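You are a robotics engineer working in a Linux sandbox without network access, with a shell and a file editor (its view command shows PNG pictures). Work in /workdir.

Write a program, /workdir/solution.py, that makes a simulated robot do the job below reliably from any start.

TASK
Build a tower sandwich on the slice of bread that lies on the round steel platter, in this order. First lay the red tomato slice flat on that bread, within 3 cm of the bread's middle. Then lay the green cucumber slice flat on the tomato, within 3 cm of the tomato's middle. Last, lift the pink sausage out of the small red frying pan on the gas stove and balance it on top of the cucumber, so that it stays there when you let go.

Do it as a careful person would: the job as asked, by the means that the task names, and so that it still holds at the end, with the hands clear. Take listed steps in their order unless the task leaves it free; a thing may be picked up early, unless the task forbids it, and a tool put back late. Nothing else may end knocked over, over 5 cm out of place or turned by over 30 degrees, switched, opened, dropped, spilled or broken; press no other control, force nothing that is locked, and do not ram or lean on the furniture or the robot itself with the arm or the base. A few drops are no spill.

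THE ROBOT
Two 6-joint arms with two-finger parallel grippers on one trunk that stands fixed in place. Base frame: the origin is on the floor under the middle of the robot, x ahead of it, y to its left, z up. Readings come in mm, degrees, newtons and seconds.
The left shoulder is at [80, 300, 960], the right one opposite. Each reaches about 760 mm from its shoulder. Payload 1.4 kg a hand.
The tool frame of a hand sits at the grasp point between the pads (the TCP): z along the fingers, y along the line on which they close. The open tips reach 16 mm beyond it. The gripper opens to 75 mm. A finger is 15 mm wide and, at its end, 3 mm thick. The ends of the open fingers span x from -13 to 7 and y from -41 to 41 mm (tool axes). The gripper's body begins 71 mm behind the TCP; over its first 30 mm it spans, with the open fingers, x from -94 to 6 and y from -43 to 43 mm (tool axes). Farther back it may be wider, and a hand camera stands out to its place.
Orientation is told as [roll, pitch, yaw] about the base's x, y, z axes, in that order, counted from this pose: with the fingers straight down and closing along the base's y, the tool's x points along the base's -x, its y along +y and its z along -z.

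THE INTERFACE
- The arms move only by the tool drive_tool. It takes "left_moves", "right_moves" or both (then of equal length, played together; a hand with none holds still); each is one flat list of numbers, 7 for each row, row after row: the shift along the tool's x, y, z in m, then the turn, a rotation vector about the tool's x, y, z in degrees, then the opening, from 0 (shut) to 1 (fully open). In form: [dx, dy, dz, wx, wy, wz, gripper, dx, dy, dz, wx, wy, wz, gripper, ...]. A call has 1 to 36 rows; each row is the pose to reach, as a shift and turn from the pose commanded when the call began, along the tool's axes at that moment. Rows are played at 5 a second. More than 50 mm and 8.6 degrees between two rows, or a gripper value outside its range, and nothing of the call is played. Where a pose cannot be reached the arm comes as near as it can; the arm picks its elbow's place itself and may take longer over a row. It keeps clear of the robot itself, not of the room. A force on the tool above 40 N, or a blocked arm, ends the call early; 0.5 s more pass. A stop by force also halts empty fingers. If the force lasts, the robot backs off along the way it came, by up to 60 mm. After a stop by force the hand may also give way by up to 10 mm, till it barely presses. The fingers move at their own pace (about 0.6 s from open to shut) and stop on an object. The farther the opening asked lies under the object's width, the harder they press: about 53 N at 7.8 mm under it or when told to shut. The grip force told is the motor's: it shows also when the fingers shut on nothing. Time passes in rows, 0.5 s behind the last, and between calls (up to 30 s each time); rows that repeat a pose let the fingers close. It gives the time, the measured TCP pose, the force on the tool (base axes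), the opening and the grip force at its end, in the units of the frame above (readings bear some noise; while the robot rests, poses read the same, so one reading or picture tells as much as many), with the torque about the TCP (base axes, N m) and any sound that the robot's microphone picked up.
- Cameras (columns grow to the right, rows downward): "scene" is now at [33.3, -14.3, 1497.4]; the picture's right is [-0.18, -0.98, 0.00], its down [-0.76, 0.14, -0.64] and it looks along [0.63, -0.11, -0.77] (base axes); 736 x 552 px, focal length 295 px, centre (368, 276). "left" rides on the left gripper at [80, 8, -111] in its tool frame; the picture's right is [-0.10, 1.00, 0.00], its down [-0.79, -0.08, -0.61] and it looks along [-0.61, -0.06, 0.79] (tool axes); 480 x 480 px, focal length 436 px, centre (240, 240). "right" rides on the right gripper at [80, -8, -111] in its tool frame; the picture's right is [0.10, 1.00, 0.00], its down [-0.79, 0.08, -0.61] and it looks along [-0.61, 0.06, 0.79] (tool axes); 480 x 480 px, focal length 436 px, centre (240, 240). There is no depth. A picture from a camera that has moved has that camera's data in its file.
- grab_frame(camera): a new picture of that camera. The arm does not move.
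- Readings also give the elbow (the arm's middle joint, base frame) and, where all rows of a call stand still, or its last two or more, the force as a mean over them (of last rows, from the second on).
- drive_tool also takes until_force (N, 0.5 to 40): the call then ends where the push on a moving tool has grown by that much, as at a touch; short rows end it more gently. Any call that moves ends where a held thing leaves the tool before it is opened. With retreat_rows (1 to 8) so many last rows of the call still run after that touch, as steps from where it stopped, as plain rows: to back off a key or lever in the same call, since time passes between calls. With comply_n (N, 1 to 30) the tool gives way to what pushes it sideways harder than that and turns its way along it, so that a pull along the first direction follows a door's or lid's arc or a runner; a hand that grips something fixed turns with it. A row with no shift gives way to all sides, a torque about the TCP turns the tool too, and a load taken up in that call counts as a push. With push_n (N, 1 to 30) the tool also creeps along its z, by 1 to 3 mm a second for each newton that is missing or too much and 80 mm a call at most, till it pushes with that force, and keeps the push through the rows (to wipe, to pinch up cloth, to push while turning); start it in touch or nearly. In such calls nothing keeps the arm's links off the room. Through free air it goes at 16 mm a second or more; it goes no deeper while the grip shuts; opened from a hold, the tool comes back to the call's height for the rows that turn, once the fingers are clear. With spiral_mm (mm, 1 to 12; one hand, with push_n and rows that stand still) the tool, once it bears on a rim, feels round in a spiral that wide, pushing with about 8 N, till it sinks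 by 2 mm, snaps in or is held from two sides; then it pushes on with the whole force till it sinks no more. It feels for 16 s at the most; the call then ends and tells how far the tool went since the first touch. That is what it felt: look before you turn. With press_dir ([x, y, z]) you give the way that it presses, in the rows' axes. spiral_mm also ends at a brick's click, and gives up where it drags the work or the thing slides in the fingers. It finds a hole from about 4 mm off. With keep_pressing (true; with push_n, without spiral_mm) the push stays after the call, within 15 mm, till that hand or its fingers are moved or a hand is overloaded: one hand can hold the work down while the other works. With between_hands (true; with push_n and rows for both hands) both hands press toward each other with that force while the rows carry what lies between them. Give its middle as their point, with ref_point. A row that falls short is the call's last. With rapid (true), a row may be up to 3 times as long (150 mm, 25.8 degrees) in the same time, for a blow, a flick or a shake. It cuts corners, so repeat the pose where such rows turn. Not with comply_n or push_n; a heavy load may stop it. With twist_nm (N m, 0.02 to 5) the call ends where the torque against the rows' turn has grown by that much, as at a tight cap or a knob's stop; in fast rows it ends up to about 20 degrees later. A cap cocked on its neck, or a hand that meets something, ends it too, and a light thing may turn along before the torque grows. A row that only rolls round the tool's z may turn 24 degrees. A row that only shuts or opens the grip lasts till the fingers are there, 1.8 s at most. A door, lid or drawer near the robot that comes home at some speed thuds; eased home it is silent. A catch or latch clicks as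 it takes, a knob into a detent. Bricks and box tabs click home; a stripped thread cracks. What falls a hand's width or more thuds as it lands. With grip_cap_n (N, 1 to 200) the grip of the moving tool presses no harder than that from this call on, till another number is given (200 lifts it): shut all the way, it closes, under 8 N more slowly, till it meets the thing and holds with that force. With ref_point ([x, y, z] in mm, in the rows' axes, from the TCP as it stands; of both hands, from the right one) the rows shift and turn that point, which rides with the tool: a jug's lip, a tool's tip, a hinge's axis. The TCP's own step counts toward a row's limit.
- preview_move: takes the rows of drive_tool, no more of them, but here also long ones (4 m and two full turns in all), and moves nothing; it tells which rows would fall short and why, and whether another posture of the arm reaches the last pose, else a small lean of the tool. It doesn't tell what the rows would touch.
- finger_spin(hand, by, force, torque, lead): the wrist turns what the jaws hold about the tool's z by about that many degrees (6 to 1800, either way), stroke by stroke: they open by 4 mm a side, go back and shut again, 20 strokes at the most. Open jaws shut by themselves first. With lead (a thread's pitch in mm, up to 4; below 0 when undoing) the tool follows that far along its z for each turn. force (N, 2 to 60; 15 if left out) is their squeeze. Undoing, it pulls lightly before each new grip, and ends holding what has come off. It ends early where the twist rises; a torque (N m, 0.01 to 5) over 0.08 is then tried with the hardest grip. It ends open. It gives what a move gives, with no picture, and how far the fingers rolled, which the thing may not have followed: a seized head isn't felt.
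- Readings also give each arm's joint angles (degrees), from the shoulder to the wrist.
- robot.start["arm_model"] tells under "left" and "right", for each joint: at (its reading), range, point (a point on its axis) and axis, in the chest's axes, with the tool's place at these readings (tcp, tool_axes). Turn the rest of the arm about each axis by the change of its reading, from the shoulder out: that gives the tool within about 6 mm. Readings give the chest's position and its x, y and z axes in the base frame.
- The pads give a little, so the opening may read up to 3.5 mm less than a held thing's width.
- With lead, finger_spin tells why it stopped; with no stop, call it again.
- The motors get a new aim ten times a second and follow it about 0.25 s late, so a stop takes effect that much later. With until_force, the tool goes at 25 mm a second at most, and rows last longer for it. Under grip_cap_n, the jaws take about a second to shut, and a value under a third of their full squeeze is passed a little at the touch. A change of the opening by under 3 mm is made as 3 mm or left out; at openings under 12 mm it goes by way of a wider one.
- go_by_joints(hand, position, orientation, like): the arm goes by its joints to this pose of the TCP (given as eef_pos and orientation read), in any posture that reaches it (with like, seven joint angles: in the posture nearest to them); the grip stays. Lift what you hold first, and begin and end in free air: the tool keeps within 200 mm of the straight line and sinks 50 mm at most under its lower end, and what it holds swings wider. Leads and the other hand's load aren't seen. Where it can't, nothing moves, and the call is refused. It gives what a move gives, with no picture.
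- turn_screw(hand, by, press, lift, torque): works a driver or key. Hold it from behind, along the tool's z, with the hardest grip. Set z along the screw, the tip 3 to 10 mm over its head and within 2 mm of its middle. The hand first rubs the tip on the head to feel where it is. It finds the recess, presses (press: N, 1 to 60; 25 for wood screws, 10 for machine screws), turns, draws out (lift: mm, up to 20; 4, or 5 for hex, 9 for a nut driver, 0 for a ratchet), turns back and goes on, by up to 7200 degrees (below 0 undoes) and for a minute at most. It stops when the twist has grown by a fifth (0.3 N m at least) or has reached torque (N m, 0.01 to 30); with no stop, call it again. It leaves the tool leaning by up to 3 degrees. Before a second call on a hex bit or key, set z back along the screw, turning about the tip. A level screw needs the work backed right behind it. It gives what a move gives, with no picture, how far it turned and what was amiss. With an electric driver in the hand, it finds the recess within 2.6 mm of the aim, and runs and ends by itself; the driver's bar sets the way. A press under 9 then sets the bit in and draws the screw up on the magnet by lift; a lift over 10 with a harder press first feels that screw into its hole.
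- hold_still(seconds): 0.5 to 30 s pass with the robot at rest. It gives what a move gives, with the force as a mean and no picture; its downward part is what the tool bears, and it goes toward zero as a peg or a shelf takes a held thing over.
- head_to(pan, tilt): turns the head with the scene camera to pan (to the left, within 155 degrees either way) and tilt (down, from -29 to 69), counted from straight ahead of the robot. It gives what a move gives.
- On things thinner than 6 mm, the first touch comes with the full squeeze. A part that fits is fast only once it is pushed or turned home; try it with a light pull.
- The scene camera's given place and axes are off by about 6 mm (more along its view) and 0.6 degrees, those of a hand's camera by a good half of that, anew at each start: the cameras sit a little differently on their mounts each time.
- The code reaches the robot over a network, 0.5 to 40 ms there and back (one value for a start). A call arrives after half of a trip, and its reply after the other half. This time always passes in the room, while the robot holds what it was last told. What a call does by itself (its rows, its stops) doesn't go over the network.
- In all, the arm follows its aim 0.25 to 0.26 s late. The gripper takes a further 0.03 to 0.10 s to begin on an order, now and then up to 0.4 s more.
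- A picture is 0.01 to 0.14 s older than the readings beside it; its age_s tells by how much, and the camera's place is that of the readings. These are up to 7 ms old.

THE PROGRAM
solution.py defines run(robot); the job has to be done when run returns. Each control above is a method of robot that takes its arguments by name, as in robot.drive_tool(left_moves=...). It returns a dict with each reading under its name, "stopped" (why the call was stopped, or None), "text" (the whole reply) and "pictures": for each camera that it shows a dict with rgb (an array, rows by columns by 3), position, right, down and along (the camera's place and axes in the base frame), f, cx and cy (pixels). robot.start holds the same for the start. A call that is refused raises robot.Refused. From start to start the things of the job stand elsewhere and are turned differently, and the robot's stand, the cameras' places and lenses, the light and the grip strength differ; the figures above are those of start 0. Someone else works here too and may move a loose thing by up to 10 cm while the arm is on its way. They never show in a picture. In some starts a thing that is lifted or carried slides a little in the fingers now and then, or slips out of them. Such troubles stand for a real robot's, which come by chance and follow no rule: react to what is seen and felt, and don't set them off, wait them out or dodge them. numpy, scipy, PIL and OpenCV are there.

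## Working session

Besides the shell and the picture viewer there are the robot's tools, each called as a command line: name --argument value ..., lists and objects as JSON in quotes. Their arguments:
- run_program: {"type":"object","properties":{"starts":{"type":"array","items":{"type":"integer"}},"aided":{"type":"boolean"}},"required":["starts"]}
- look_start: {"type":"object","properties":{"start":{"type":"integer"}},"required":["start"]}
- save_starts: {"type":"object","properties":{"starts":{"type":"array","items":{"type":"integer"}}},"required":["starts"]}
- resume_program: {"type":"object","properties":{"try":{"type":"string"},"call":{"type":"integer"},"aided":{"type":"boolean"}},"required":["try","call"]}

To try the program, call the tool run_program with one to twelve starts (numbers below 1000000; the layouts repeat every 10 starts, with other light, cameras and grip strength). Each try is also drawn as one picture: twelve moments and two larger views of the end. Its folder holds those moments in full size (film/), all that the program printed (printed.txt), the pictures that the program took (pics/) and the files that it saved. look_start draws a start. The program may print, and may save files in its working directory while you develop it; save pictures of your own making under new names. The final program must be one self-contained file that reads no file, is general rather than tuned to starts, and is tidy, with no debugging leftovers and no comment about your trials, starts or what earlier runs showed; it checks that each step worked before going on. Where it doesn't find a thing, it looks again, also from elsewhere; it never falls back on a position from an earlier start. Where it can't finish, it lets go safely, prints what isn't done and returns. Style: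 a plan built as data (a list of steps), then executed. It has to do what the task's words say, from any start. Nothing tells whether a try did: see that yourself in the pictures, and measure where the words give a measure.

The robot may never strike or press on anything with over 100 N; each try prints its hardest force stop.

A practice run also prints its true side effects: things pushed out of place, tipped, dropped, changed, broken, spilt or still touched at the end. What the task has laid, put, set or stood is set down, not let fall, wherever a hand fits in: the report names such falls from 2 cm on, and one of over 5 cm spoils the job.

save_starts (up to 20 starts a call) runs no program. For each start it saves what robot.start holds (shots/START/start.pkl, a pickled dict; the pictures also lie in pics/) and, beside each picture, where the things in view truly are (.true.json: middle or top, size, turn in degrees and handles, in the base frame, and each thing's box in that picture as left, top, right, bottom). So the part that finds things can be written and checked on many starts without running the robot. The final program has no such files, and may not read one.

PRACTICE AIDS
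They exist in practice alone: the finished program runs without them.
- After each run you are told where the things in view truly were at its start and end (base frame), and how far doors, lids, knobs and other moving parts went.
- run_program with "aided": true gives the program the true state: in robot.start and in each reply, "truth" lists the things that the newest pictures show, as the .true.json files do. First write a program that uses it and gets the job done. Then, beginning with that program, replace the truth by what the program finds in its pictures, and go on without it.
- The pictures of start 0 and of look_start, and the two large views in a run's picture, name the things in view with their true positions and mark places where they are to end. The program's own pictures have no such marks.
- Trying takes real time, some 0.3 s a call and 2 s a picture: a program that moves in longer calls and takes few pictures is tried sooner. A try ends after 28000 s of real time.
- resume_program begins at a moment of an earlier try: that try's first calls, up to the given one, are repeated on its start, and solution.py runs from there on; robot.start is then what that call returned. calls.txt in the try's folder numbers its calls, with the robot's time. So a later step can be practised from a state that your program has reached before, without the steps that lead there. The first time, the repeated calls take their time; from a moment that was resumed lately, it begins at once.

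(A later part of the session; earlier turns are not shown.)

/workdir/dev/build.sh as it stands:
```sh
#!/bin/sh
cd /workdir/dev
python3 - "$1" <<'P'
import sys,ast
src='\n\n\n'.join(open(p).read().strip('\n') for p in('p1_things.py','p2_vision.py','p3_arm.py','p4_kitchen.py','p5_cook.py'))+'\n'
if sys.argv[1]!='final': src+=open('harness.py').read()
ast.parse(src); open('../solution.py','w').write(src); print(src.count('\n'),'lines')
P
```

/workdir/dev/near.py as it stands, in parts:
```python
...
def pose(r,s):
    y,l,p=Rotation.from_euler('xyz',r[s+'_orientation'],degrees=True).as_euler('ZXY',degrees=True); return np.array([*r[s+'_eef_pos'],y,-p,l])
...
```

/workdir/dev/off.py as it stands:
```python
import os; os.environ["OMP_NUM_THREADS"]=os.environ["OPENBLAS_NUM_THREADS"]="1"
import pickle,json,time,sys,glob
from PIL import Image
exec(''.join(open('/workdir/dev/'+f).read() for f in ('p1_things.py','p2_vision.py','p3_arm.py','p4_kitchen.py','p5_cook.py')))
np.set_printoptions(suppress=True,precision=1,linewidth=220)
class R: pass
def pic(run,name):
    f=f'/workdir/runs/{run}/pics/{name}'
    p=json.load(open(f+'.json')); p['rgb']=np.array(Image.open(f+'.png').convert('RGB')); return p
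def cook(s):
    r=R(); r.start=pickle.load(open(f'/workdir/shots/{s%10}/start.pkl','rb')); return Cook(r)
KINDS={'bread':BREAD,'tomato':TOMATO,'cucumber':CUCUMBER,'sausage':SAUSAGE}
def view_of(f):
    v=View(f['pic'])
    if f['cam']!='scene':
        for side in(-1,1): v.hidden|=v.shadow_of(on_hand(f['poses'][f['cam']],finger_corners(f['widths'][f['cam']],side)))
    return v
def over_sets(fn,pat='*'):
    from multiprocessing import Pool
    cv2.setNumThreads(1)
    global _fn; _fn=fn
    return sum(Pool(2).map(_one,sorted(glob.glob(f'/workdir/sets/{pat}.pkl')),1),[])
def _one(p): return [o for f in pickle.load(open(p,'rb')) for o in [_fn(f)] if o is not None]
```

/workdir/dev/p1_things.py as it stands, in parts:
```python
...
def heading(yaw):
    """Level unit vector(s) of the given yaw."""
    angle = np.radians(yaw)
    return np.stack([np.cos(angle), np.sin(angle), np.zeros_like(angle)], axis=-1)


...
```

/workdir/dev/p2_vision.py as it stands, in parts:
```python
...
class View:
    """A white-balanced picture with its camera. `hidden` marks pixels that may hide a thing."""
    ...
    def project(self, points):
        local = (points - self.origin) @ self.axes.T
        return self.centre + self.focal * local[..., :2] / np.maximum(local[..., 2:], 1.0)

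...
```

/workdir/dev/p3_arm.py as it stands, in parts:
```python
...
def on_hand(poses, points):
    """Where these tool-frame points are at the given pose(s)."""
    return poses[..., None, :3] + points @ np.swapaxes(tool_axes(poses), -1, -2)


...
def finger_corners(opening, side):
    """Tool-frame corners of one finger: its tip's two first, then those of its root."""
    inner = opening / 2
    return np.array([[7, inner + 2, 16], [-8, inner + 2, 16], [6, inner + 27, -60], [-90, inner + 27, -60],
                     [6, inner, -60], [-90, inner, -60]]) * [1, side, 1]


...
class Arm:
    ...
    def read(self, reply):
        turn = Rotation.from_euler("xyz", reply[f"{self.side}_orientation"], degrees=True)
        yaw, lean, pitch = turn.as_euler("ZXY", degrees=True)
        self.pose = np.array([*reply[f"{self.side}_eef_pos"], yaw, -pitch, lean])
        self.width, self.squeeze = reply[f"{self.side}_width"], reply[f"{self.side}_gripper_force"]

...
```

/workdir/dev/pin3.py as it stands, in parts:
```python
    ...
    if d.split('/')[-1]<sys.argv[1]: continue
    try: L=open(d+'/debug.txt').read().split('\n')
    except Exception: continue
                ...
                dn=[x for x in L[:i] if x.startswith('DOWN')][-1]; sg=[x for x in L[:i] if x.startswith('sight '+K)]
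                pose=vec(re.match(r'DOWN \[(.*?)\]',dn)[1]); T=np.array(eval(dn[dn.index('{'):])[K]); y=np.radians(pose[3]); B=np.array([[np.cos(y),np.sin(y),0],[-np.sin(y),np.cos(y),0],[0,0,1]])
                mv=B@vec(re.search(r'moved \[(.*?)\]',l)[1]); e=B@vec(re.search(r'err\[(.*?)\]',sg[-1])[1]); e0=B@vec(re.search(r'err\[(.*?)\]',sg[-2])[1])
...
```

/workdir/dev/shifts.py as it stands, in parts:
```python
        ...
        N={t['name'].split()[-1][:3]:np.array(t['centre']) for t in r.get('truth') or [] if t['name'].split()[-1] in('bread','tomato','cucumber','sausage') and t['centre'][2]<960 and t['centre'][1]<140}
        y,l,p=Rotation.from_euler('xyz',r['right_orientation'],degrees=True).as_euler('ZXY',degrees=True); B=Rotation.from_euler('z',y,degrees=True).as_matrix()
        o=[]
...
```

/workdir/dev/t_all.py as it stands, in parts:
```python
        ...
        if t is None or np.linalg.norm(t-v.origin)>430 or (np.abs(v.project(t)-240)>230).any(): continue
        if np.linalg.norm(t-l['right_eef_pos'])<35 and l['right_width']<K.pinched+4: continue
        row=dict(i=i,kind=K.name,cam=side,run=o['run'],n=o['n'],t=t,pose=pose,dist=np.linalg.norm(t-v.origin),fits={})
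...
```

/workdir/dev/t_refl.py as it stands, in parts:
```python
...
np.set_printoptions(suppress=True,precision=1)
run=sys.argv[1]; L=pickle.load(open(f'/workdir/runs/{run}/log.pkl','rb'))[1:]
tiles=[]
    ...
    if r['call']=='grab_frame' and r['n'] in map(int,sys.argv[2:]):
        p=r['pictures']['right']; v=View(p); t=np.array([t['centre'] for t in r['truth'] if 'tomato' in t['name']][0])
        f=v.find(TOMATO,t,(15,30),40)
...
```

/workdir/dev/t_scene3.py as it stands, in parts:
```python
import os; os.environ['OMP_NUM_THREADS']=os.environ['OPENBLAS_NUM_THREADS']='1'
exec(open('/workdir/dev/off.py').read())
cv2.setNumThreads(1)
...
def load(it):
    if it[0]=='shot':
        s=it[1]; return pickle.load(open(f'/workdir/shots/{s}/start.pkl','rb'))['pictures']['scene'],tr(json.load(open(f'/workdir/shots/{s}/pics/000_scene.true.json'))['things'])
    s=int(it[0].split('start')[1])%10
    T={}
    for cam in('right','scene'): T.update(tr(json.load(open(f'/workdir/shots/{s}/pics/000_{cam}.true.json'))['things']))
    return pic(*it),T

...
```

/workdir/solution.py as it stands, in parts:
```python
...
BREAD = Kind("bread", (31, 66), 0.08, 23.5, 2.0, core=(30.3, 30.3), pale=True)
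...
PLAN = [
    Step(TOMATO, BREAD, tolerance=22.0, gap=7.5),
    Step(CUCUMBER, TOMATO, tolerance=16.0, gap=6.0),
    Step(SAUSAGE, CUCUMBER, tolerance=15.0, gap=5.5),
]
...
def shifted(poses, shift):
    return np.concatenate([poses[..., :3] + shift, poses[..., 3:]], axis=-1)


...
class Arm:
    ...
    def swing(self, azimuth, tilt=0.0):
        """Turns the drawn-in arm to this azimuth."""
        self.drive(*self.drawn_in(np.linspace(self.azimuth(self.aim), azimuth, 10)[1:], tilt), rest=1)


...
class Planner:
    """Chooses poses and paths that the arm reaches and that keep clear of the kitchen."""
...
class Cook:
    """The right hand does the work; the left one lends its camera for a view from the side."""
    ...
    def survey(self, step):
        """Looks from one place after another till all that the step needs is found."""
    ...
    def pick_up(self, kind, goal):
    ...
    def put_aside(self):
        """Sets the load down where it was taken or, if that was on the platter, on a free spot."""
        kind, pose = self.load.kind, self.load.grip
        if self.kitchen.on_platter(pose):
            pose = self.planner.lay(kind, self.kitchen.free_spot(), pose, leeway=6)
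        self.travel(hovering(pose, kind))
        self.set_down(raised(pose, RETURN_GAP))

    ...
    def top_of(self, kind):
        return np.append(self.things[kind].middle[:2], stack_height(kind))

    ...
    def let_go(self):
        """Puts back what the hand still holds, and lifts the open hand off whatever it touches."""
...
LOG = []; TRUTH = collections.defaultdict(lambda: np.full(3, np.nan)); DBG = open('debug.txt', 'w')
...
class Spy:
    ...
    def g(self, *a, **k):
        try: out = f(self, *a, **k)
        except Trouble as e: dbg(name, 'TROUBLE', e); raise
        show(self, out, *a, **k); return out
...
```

View /workdir/view/a.png

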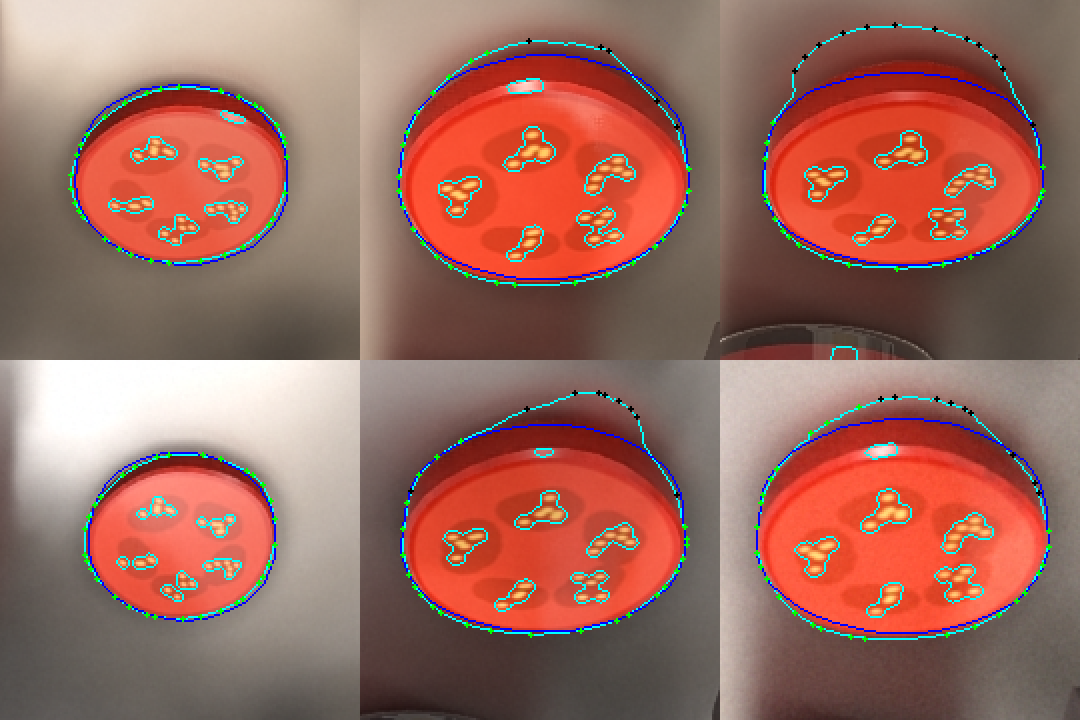

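```bash
cd /workdir/dev; cat > tips.py <<'P'
exec(open('/workdir/dev/off.py').read())
import re
def vec(s): return np.array([float(x) for x in s.split()])
def apex(v,pose,width):
    out=[]
    for side in(-1,1):
        c=v.project(on_hand(pose,finger_corners(width,side)[:1]))[0]
        x,y=int(c[0]),int(c[1]); win=v.value[y-35:y+45,x-30:x+30]
        thr=(np.median(win[:10])+np.quantile(win[-12:],0.2))/2
        m=np.uint8(win<thr); m=cv2.morphologyEx(m,cv2.MORPH_OPEN,np.ones((2,2),np.uint8))
        n,lab,st,_=cv2.connectedComponentsWithStats(m); ks=[k for k in range(1,n) if st[k,1]+st[k,3]>=80]
        if not ks or np.median(win[:10])<0.45: out.append([np.nan]*2); continue
        k=max(ks,key=lambda k:st[k,4]); top=st[k,1]; xs=np.flatnonzero((lab[top:top+3]==k).any(0))
        out.append([x-30+xs.mean()-c[0],y-35+top-c[1]] if top>0 else [np.nan]*2)
    return np.array(out)
for d in sorted(glob.glob('/workdir/runs/04[3-9]*')):
    L=pickle.load(open(d+'/log.pkl','rb')); last=None; A=[]
    for r in L:
        if r.get('right_eef_pos'): last=r
        p=(r.get('pictures') or {}).get('right')
        if p is not None and last['right_width']>74 and len(A)<6:
            yaw,lean,pitch=Rotation.from_euler('xyz',last['right_orientation'],degrees=True).as_euler('ZXY',degrees=True); pose=np.array([*last['right_eef_pos'],yaw,-pitch,lean])
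            A.append(apex(View(p),pose,last['right_width']))
    D=open(d+'/debug.txt').read().split('\n'); i=next((i for i,l in enumerate(D) if l.startswith('PINCH tom')),None)
    if i is None: continue
    dn=[x for x in D[:i] if x.startswith('DOWN')][-1]; pose=vec(re.match(r'DOWN \[(.*?)\]',dn)[1]); h=heading(pose[3])
    sg=[x for x in D[:i] if x.startswith('sight tom')][-1]
    print(d[-12:].replace('start',''),np.nanmedian(A,axis=0).ravel().round(0),f"tilt {pose[4]:.0f} err {h@vec(re.search(r'err.(.*?)]',sg)[1]):.0f} moved {h@vec(re.search(r'moved .(.*?)]',D[i])[1]):.0f}")
P
python tips.py 2>/dev/null
```

```text
043_430 [ 1. -0.  5. -3.] tilt 12 err -7 moved 3
043_431 [20.  3.  9.  2.] tilt 31 err -6 moved 2
043_432 [-2.  7. -2.  8.] tilt 0 err -3 moved 1
043_434 [ 2. 12. -3. 14.] tilt 19 err 4 moved -0
043_435 [-14.   6.   8.  11.] tilt 13 err 1 moved 0
043_436 [-22.  -1.   9.  10.] tilt 13 err -3 moved 0
043_437 [-23.  -9.   5.   0.] tilt 23 err 4 moved -0
043_438 [-7. -3. -9. -1.] tilt 1 err -1 moved 0
043_439 [ 3.  5. -7.  6.] tilt 1 err 2 moved -0
043_441 [-5. 16. 14.  9.] tilt 27 err -1 moved 0
043_448 [ -5.   7. -11.   6.] tilt 1 err 2 moved 0
043_451 [ 3. -2.  2. -2.] tilt 31 err -7 moved 2
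044_460 [  8.   5.  13. -15.] tilt 15 err -3 moved -0
044_462 [15. 11. 13. 10.] tilt 1 err -3 moved 2
044_464 [-6.  2.  5.  3.] tilt 22 err -4 moved 1
044_466 [  5. -10.   8.  -9.] tilt 13 err -9 moved -0
044_468 [-3. -5. -7. -6.] tilt 1 err -2 moved 0
044_469 [-0.  6.  1.  4.] tilt 1 err -1 moved -2
045_471 [15. -7. 26. 11.] tilt 34 err -3 moved 1
045_473 [ 3.  6. -5. 16.] tilt -0 err 5 moved 0
045_475 [ -6.  -7.   2. -10.] tilt 15 err 2 moved -0
045_478 [-12.   4.  -6.   4.] tilt 1 err -1 moved 0
046_481 [1. 9. 2. 8.] tilt 34 err -10 moved 25
046_483 [ 5.  7. -9.  6.] tilt -0 err 4 moved -1
046_486 [ 0. -3. -7. -0.] tilt 22 err -1 moved 0
046_488 [ -2.  -2.  25. -18.] tilt 1 err -5 moved -0
046_492 [ 2.  9. -3.  9.] tilt 0 err -2 moved -1
046_497 [-12.   0.   5.   5.] tilt 22 err -1 moved -0
047_481 [-1. 10. 17.  1.] tilt 30 err -6 moved 1
047_497 [-16.  -5.   5.   5.] tilt 25 err -1 moved -0
047_501 [11. -8. 16. -7.] tilt 30 err -9 moved 2
047_505 [-17.  -3. -13.   4.] tilt 12 err 11 moved 3
047_510 [11.  6. -0.  4.] tilt 15 err 3 moved -0
047_511 [ 0. -0.  3.  3.] tilt 27 err -7 moved 8
047_514 [15.  0. 14. -1.] tilt 23 err 0 moved -0
047_521 [ 3. -4. -4. -5.] tilt 31 err -1 moved 0
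```

```bash
cd /workdir/dev; ./build.sh; cat >> ../solution.py <<'P'

DEEP = [0.]
_grip = Planner.grip
def _dgrip(s, *a, **k):
    p = _grip(s, *a, **k); return shifted(p, DEEP[0] * heading(p[3]))
Planner.grip = _dgrip
def _run(robot):
    cook = Cook(robot); cook.left_arm.swing(cook.PARKED_LEFT)
    for step in PLAN[:2]:
        k = step.thing
        for d in (4, 8, 12, -4, -8):
            DEEP[0] = d; cook.failed_grips.clear(); ok = True; i0 = len(LOG)
            try:
                if k not in cook.things or d == 4: cook.survey(step)
                cook.pick_up(k, cook.top_of(BREAD)); z = TRUTH[k].copy(); w = cook.arm.width, cook.arm.squeeze
                cook.put_aside()
            except Trouble as e:
                ok = False; w = str(e)[-25:]; cook.let_go()
                if k not in cook.things: continue
            D = open('debug.txt').read().split('\n'); l = [x for x in D if x.startswith('PINCH')][-1]; g = np.array([float(x) for x in [x for x in D if x.startswith('GRIP')][-1][6:-1].split()])
            mv = np.array([float(x) for x in l[l.index('[') + 1:-1].split()])
            print(k.name[:3], 'deep', d, f'tilt {g[4]:.0f} moved {mv @ heading(g[3]):.0f}', ok, w)
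P
```

```text
1379 lines
```

run_program --starts '[511,531,537,530,532,534]' --aided true

```text
start 511: the program ran to its end; ended at 405 s after 382 calls; force stops 0; side effects: none; picture: runs/048_start511/film.png
truly, at the start (base frame, mm): slice of tomato middle [452.0, -552.0, 804.0], turned 112.0 degrees; slice of bread middle [468.0, -27.0, 824.0]; slice of cucumber middle [420.0, -220.0, 817.0], turned 180.0 degrees; sausage middle [738.0, -348.0, 903.0]; steel platter middle [468.0, -25.0, 825.0], turned 180.0 degrees; chopping board middle [463.0, -88.0, 807.0], turned 180.0 degrees; drip tray middle [629.0, 46.0, 915.0], turned 180.0 degrees; right press dial middle [611.0, -115.0, 864.0], turned to 0.0 degrees (shut 0.0, open 240.0); left press dial middle [611.0, 150.0, 864.0], turned to 0.0 degrees (shut 0.0, open 240.0); red frying pan middle [651.0, -320.0, 920.0], turned 174.0 degrees
truly, at the end (base frame, mm): slice of tomato middle [446.0, -559.0, 804.0], turned 118.0 degrees; slice of bread middle [469.0, -27.0, 824.0]; slice of cucumber middle [429.0, -208.0, 817.0], turned 159.0 degrees; sausage middle [738.0, -348.0, 903.0]; chopping board middle [463.0, -88.0, 807.0], turned 180.0 degrees; steel platter middle [468.0, -25.0, 825.0], turned 180.0 degrees; right press dial middle [611.0, -115.0, 864.0], turned to 0.0 degrees (shut 0.0, open 240.0); red frying pan middle [651.0, -320.0, 920.0], turned 174.0 degrees; drip tray middle [629.0, 46.0, 915.0], turned 180.0 degrees; gas stove middle [751.0, -429.0, 844.0], turned 180.0 degrees; left press dial middle [611.0, 150.0, 864.0], turned to 0.0 degrees (shut 0.0, open 240.0)
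truly, parts that move: right press dial turns from 0 (shut) to 240 (open) degrees: 0 at the start, 0 to 0 on the way, 0 at the end; left press dial turns from 0 (shut) to 240 (open) degrees: 0 at the start, 0 to 0 on the way, 0 at the end; stove knob turns from 0 (shut) to 150 (open) degrees: 0 at the start, 0 to 0 on the way, 0 at the end; cartridge lever slides from 0 (shut) to 30 (open) mm: 30 at the start, 30 to 30 on the way, 30 at the end; griddle dial turns from 0 (shut) to 240 (open) degrees: 0 at the start, 0 to 0 on the way, 0 at the end; cartridge cover turns from 0 (shut) to 92 (open) degrees: -0 at the start, -0 to -0 on the way, -0 at the end
tom deep 4 tilt 27 moved 0 True (54.0, 0.7)
tom deep 8 tilt 30 moved 0 True (54.0, 0.8)
tom deep 12 tilt 30 moved -1 True (50.5, 1.4)
tom deep -4 tilt 30 moved 4 True (53.6, 1.2)
tom deep -8 tilt 30 moved 2 True (52.4, 0.6)
cuc deep 4 tilt 15 moved 1 True (39.9, 2.6)
cuc deep 8 tilt 15 moved -1 True (39.1, 6.1)
cuc deep 12 tilt 15 moved -0 True (39.1, 6.1)
cuc deep -4 tilt 15 moved 0 True (39.1, 5.7)
cuc deep -8 tilt 15 moved 16 False ose on the cucumber slice

start 531: the program ran to its end; ended at 427 s after 400 calls; force stops 0; side effects: cucumber broken; picture: runs/048_start531/film.png
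truly, at the start (base frame, mm): slice of tomato middle [452.0, -552.0, 804.0], turned 112.0 degrees; slice of bread middle [468.0, -27.0, 824.0]; slice of cucumber middle [420.0, -220.0, 817.0], turned 180.0 degrees; sausage middle [738.0, -348.0, 903.0]; steel platter middle [468.0, -25.0, 825.0], turned 180.0 degrees; chopping board middle [463.0, -88.0, 807.0], turned 180.0 degrees; drip tray middle [629.0, 46.0, 915.0], turned 180.0 degrees; right press dial middle [611.0, -115.0, 864.0], turned to 0.0 degrees (shut 0.0, open 240.0); red frying pan middle [651.0, -320.0, 920.0], turned 174.0 degrees
truly, at the end (base frame, mm): slice of bread middle [468.0, -27.0, 824.0]; slice of cucumber middle [413.0, -208.0, 817.0], turned -179.0 degrees; sausage middle [738.0, -348.0, 903.0]; chopping board middle [463.0, -88.0, 807.0], turned -180.0 degrees; steel platter middle [468.0, -25.0, 825.0], turned -180.0 degrees; right press dial middle [611.0, -115.0, 864.0], turned to 0.0 degrees (shut 0.0, open 240.0); red frying pan middle [651.0, -320.0, 920.0], turned 174.0 degrees; drip tray middle [629.0, 46.0, 915.0], turned 180.0 degrees; gas stove middle [751.0, -429.0, 844.0], turned 180.0 degrees; left press dial middle [611.0, 150.0, 864.0], turned to 0.0 degrees (shut 0.0, open 240.0)
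truly, parts that move: right press dial turns from 0 (shut) to 240 (open) degrees: 0 at the start, 0 to 0 on the way, 0 at the end; cartridge lever slides from 0 (shut) to 30 (open) mm: 30 at the start, 30 to 30 on the way, 30 at the end; stove knob turns from 0 (shut) to 150 (open) degrees: 0 at the start, 0 to 0 on the way, 0 at the end; griddle dial turns from 0 (shut) to 240 (open) degrees: 0 at the start, 0 to 0 on the way, 0 at the end; cartridge cover turns from 0 (shut) to 92 (open) degrees: -0 at the start, -0 to -0 on the way, -0 at the end; left press dial turns from 0 (shut) to 240 (open) degrees: 0 at the start, 0 to 0 on the way, 0 at the end
tom deep 4 tilt 30 moved 1 True (53.5, 0.8)
tom deep 8 tilt 30 moved 1 True (53.8, 1.3)
tom deep 12 tilt 30 moved -1 True (53.8, 1.1)
tom deep -4 tilt 30 moved 1 True (53.0, 1.5)
tom deep -8 tilt 33 moved 10 False close on the tomato slice
cuc deep 4 tilt 12 moved -0 True (39.0, 5.9)
cuc deep 8 tilt 12 moved -1 True (39.0, 5.4)
cuc deep 12 tilt 12 moved -0 True (36.8, 0.6)
cuc deep -4 tilt 12 moved 1 True (36.8, 0.9)
cuc deep -8 tilt 12 moved -1 True (37.0, 0.8)

start 537: the program ran to its end; ended at 447 s after 413 calls; force stops 0; side effects: cucumber broken; picture: runs/048_start537/film.png
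truly, at the start (base frame, mm): slice of tomato middle [473.0, -439.0, 804.0], turned 19.0 degrees; slice of bread middle [418.0, 23.0, 824.0]; slice of cucumber middle [370.0, -170.0, 817.0], turned 180.0 degrees; steel platter middle [418.0, 25.0, 825.0], turned 180.0 degrees; chopping board middle [413.0, -38.0, 807.0], turned 180.0 degrees; drip tray middle [579.0, 96.0, 915.0], turned 180.0 degrees; right press dial middle [561.0, -65.0, 864.0], turned to 0.0 degrees (shut 0.0, open 240.0); red frying pan middle [601.0, -270.0, 920.0], turned 174.0 degrees; slice of bread middle [668.0, 163.0, 1004.0]; cartridge lever middle [555.0, -457.0, 828.0], slid to 30.0 (shut 0.0, open 30.0)
truly, at the end (base frame, mm): slice of tomato middle [477.0, -454.0, 804.0], turned 24.0 degrees; slice of bread middle [418.0, 23.0, 824.0]; slice of cucumber middle [378.0, -177.0, 817.0], turned 172.0 degrees; sausage middle [688.0, -298.0, 903.0]; chopping board middle [413.0, -38.0, 807.0], turned 180.0 degrees; steel platter middle [418.0, 25.0, 825.0], turned 180.0 degrees; right press dial middle [561.0, -65.0, 864.0], turned to 0.0 degrees (shut 0.0, open 240.0); red frying pan middle [601.0, -270.0, 920.0], turned 174.0 degrees; drip tray middle [579.0, 96.0, 915.0], turned 180.0 degrees; gas stove middle [701.0, -379.0, 844.0], turned 180.0 degrees; left press dial middle [561.0, 200.0, 864.0], turned to 0.0 degrees (shut 0.0, open 240.0); drink jug middle [402.0, -630.0, 883.0], turned 180.0 degrees
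truly, parts that move: right press dial turns from 0 (shut) to 240 (open) degrees: 0 at the start, 0 to 0 on the way, 0 at the end; cartridge lever slides from 0 (shut) to 30 (open) mm: 30 at the start, 30 to 30 on the way, 30 at the end; stove knob turns from 0 (shut) to 150 (open) degrees: 0 at the start, 0 to 0 on the way, 0 at the end; cartridge cover turns from 0 (shut) to 92 (open) degrees: -0 at the start, -0 to -0 on the way, -0 at the end; griddle dial turns from 0 (shut) to 240 (open) degrees: 0 at the start, 0 to 0 on the way, 0 at the end; left press dial turns from 0 (shut) to 240 (open) degrees: 0 at the start, 0 to 0 on the way, 0 at the end; right press lid turns from 0 (shut) to 42 (open) degrees: 20.5 at the start, 20.5 to 20.5 on the way, 20.5 at the end
tom deep 4 tilt 12 moved -0 True (54.0, 1.5)
tom deep 8 tilt 12 moved 2 True (54.3, 0.9)
tom deep 12 tilt 12 moved -0 True (52.8, 1.0)
tom deep -4 tilt 12 moved 0 True (52.4, 1.3)
tom deep -8 tilt 12 moved 1 True (52.4, 1.3)
cuc deep 4 tilt 9 moved -1 True (39.9, 2.6)
cuc deep 8 tilt 9 moved -0 True (33.8, 8.7)
cuc deep -4 tilt 9 moved -1 True (36.1, 6.1)
cuc deep -8 tilt 9 moved -1 True (35.7, 6.0)

start 530: the program ran to its end; ended at 401 s after 382 calls; force stops 0; side effects: none; picture: runs/048_start530/film.png
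truly, at the start (base frame, mm): slice of tomato middle [410.0, -439.0, 804.0], turned 165.0 degrees; slice of bread middle [468.0, -27.0, 824.0]; slice of cucumber middle [420.0, -220.0, 817.0], turned 180.0 degrees; sausage middle [738.0, -348.0, 903.0]; steel platter middle [468.0, -25.0, 825.0], turned 180.0 degrees; jug lid middle [452.0, -680.0, 980.0], turned 180.0 degrees; chopping board middle [463.0, -88.0, 807.0], turned 180.0 degrees; drink jug middle [452.0, -680.0, 883.0], turned 180.0 degrees; drip tray middle [629.0, 46.0, 915.0], turned 180.0 degrees; left press dial middle [611.0, 150.0, 864.0], turned to 0.0 degrees (shut 0.0, open 240.0); right press dial middle [611.0, -115.0, 864.0], turned to 0.0 degrees (shut 0.0, open 240.0); stove knob middle [604.0, -575.0, 846.0], turned to 0.0 degrees (shut 0.0, open 150.0); cartridge lever middle [605.0, -507.0, 828.0], slid to 30.0 (shut 0.0, open 30.0); griddle dial middle [553.0, -795.0, 925.0], turned to 0.0 degrees (shut 0.0, open 240.0)
truly, at the end (base frame, mm): slice of tomato middle [412.0, -430.0, 804.0], turned 166.0 degrees; slice of bread middle [469.0, -27.0, 824.0]; slice of cucumber middle [397.0, -207.0, 817.0], turned 163.0 degrees; sausage middle [738.0, -348.0, 903.0]; chopping board middle [463.0, -88.0, 807.0], turned 180.0 degrees; steel platter middle [468.0, -25.0, 825.0], turned 180.0 degrees; right press dial middle [611.0, -115.0, 864.0], turned to 0.0 degrees (shut 0.0, open 240.0); red frying pan middle [651.0, -320.0, 920.0], turned 174.0 degrees; drip tray middle [629.0, 46.0, 915.0], turned 180.0 degrees; gas stove middle [751.0, -429.0, 844.0], turned 180.0 degrees; stove knob middle [604.0, -575.0, 846.0], turned to 0.0 degrees (shut 0.0, open 150.0); left press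 dial middle [611.0, 150.0, 864.0], turned to 0.0 degrees (shut 0.0, open 240.0)
truly, parts that move: left press dial turns from 0 (shut) to 240 (open) degrees: 0 at the start, 0 to 0 on the way, 0 at the end; right press dial turns from 0 (shut) to 240 (open) degrees: 0 at the start, 0 to 0 on the way, 0 at the end; stove knob turns from 0 (shut) to 150 (open) degrees: 0 at the start, 0 to 0 on the way, 0 at the end; cartridge lever slides from 0 (shut) to 30 (open) mm: 30 at the start, 30 to 30 on the way, 30 at the end; griddle dial turns from 0 (shut) to 240 (open) degrees: 0 at the start, 0 to 0 on the way, 0 at the end; cartridge cover turns from 0 (shut) to 92 (open) degrees: -0 at the start, -0 to -0 on the way, -0 at the end
tom deep 4 tilt 15 moved 0 True (53.3, 1.8)
tom deep 8 tilt 15 moved -1 True (54.3, 1.1)
tom deep 12 tilt 15 moved -0 True (50.5, 2.2)
tom deep -4 tilt 15 moved -1 True (53.8, 1.5)
tom deep -8 tilt 15 moved 0 True (53.9, 1.1)
cuc deep 4 tilt 15 moved -0 True (40.3, 1.5)
cuc deep 8 tilt 15 moved -1 True (37.2, 4.8)
cuc deep 12 tilt 15 moved -12 False ose on the cucumber slice
cuc deep -4 tilt 15 moved 1 True (38.4, 10.1)
cuc deep -8 tilt 15 moved 2 True (39.2, 5.4)

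start 532: the program ran to its end; ended at 421 s after 386 calls; force stops 0; side effects: none; picture: runs/048_start532/film.png
truly, at the start (base frame, mm): slice of tomato middle [363.0, -488.0, 804.0], turned 42.0 degrees; slice of bread middle [368.0, -27.0, 824.0]; slice of cucumber middle [320.0, -220.0, 817.0], turned 180.0 degrees; sausage middle [638.0, -348.0, 903.0]; jug lid middle [352.0, -680.0, 980.0], turned 180.0 degrees; drink jug middle [352.0, -680.0, 883.0], turned 180.0 degrees; left press dial middle [511.0, 150.0, 864.0], turned to 0.0 degrees (shut 0.0, open 240.0); stove knob middle [504.0, -575.0, 846.0], turned to 0.0 degrees (shut 0.0, open 150.0); drip tray middle [529.0, 46.0, 915.0], turned 180.0 degrees; cartridge lever middle [505.0, -507.0, 828.0], slid to 30.0 (shut 0.0, open 30.0); slice of bread middle [618.0, 113.0, 1004.0]; slice of bread middle [619.0, 114.0, 991.0]; slice of bread middle [619.0, 113.0, 979.0]; slice of bread middle [619.0, 113.0, 966.0]; steel platter middle [368.0, -25.0, 825.0], turned 180.0 degrees; griddle dial middle [453.0, -795.0, 925.0], turned to 0.0 degrees (shut 0.0, open 240.0)
truly, at the end (base frame, mm): slice of tomato middle [365.0, -489.0, 804.0], turned 42.0 degrees; slice of bread middle [369.0, -26.0, 824.0]; slice of cucumber middle [310.0, -217.0, 817.0], turned -179.0 degrees; sausage middle [638.0, -348.0, 903.0]; chopping board middle [363.0, -88.0, 807.0], turned -180.0 degrees; steel platter middle [368.0, -25.0, 825.0], turned -180.0 degrees; right press dial middle [511.0, -115.0, 864.0], turned to 0.0 degrees (shut 0.0, open 240.0); red frying pan middle [551.0, -320.0, 920.0], turned 174.0 degrees; drip tray middle [529.0, 46.0, 915.0], turned 180.0 degrees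; gas stove middle [651.0, -429.0, 844.0], turned 180.0 degrees; left press dial middle [511.0, 150.0, 864.0], turned to 0.0 degrees (shut 0.0, open 240.0); right counter drawer middle [404.0, 647.0, 676.0], slid to 0.0 (shut 0.0, open 380.0)
truly, parts that move: left press dial turns from 0 (shut) to 240 (open) degrees: 0 at the start, 0 to 0 on the way, 0 at the end; stove knob turns from 0 (shut) to 150 (open) degrees: 0 at the start, 0 to 0 on the way, 0 at the end; cartridge lever slides from 0 (shut) to 30 (open) mm: 30 at the start, 30 to 30 on the way, 30 at the end; griddle dial turns from 0 (shut) to 240 (open) degrees: 0 at the start, 0 to 0 on the way, 0 at the end; right counter drawer slides from 0 (shut) to 380 (open) mm: 0 at the start, 0 to 0 on the way, 0 at the end; cartridge cover turns from 0 (shut) to 92 (open) degrees: -0 at the start, -0 to -0 on the way, -0 at the end; right press dial turns from 0 (shut) to 240 (open) degrees: 0 at the start, 0 to 0 on the way, 0 at the end
tom deep 4 tilt 0 moved -1 True (53.3, 1.8)
tom deep 8 tilt 0 moved 0 True (53.6, 1.5)
tom deep 12 tilt 0 moved -0 True (53.8, 0.6)
tom deep -4 tilt 0 moved -1 True (53.8, 0.8)
tom deep -8 tilt 0 moved -0 True (53.0, 1.0)
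cuc deep 4 tilt 0 moved -1 True (38.2, 10.5)
cuc deep 8 tilt 0 moved 0 True (39.0, 5.8)
cuc deep 12 tilt 0 moved -1 True (40.0, 0.9)
cuc deep -4 tilt 0 moved -0 True (40.3, 1.9)
cuc deep -8 tilt 0 moved 0 True (39.0, 5.7)

start 534: the program ran to its end; ended at 425 s after 413 calls; force stops 0; side effects: cucumber broken; picture: runs/048_start534/film.png
truly, at the start (base frame, mm): slice of tomato middle [491.0, -456.0, 804.0], turned -46.0 degrees; slice of bread middle [468.0, 23.0, 824.0]; slice of cucumber middle [420.0, -170.0, 817.0], turned 180.0 degrees; steel platter middle [468.0, 25.0, 825.0], turned 180.0 degrees; chopping board middle [463.0, -38.0, 807.0], turned 180.0 degrees; right press dial middle [611.0, -65.0, 864.0], turned to 0.0 degrees (shut 0.0, open 240.0); drip tray middle [629.0, 96.0, 915.0], turned 180.0 degrees; red frying pan middle [651.0, -270.0, 920.0], turned 174.0 degrees
truly, at the end (base frame, mm): slice of bread middle [469.0, 23.0, 824.0]; slice of cucumber middle [401.0, -148.0, 817.0], turned 179.0 degrees; sausage middle [738.0, -298.0, 903.0]; chopping board middle [463.0, -38.0, 807.0], turned -180.0 degrees; steel platter middle [468.0, 25.0, 825.0], turned -180.0 degrees; right press dial middle [611.0, -65.0, 864.0], turned to 0.0 degrees (shut 0.0, open 240.0); red frying pan middle [651.0, -270.0, 920.0], turned 174.0 degrees; drip tray middle [629.0, 96.0, 915.0], turned 180.0 degrees; gas stove middle [751.0, -379.0, 844.0], turned 180.0 degrees; left press dial middle [611.0, 200.0, 864.0], turned to 0.0 degrees (shut 0.0, open 240.0); stove knob middle [604.0, -525.0, 846.0], turned to 0.0 degrees (shut 0.0, open 150.0)
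truly, parts that move: right press dial turns from 0 (shut) to 240 (open) degrees: 0 at the start, 0 to 0 on the way, 0 at the end; cartridge lever slides from 0 (shut) to 30 (open) mm: 30 at the start, 30 to 30 on the way, 30 at the end; stove knob turns from 0 (shut) to 150 (open) degrees: 0 at the start, 0 to 0 on the way, 0 at the end; cartridge cover turns from 0 (shut) to 92 (open) degrees: -0 at the start, -0 to -0 on the way, -0 at the end; griddle dial turns from 0 (shut) to 240 (open) degrees: 0 at the start, 0 to 0 on the way, 0 at the end; left press dial turns from 0 (shut) to 240 (open) degrees: 0 at the start, 0 to 0 on the way, 0 at the end
tom deep 4 tilt 18 moved -0 True (53.7, 1.1)
tom deep 8 tilt 18 moved -0 True (53.7, 0.6)
tom deep 12 tilt 18 moved -0 True (54.0, 0.6)
tom deep -4 tilt 18 moved 1 True (53.1, 0.9)
tom deep -8 tilt 18 moved -0 True (52.2, 1.7)
cuc deep 4 tilt 18 moved 0 True (39.0, 5.1)
cuc deep 8 tilt 18 moved 0 True (39.0, 6.0)
cuc deep 12 tilt 18 moved -2 True (36.9, 7.6)
cuc deep -4 tilt 18 moved 0 True (39.0, 6.1)
cuc deep -8 tilt 18 moved 0 True (33.9, 10.1)
```

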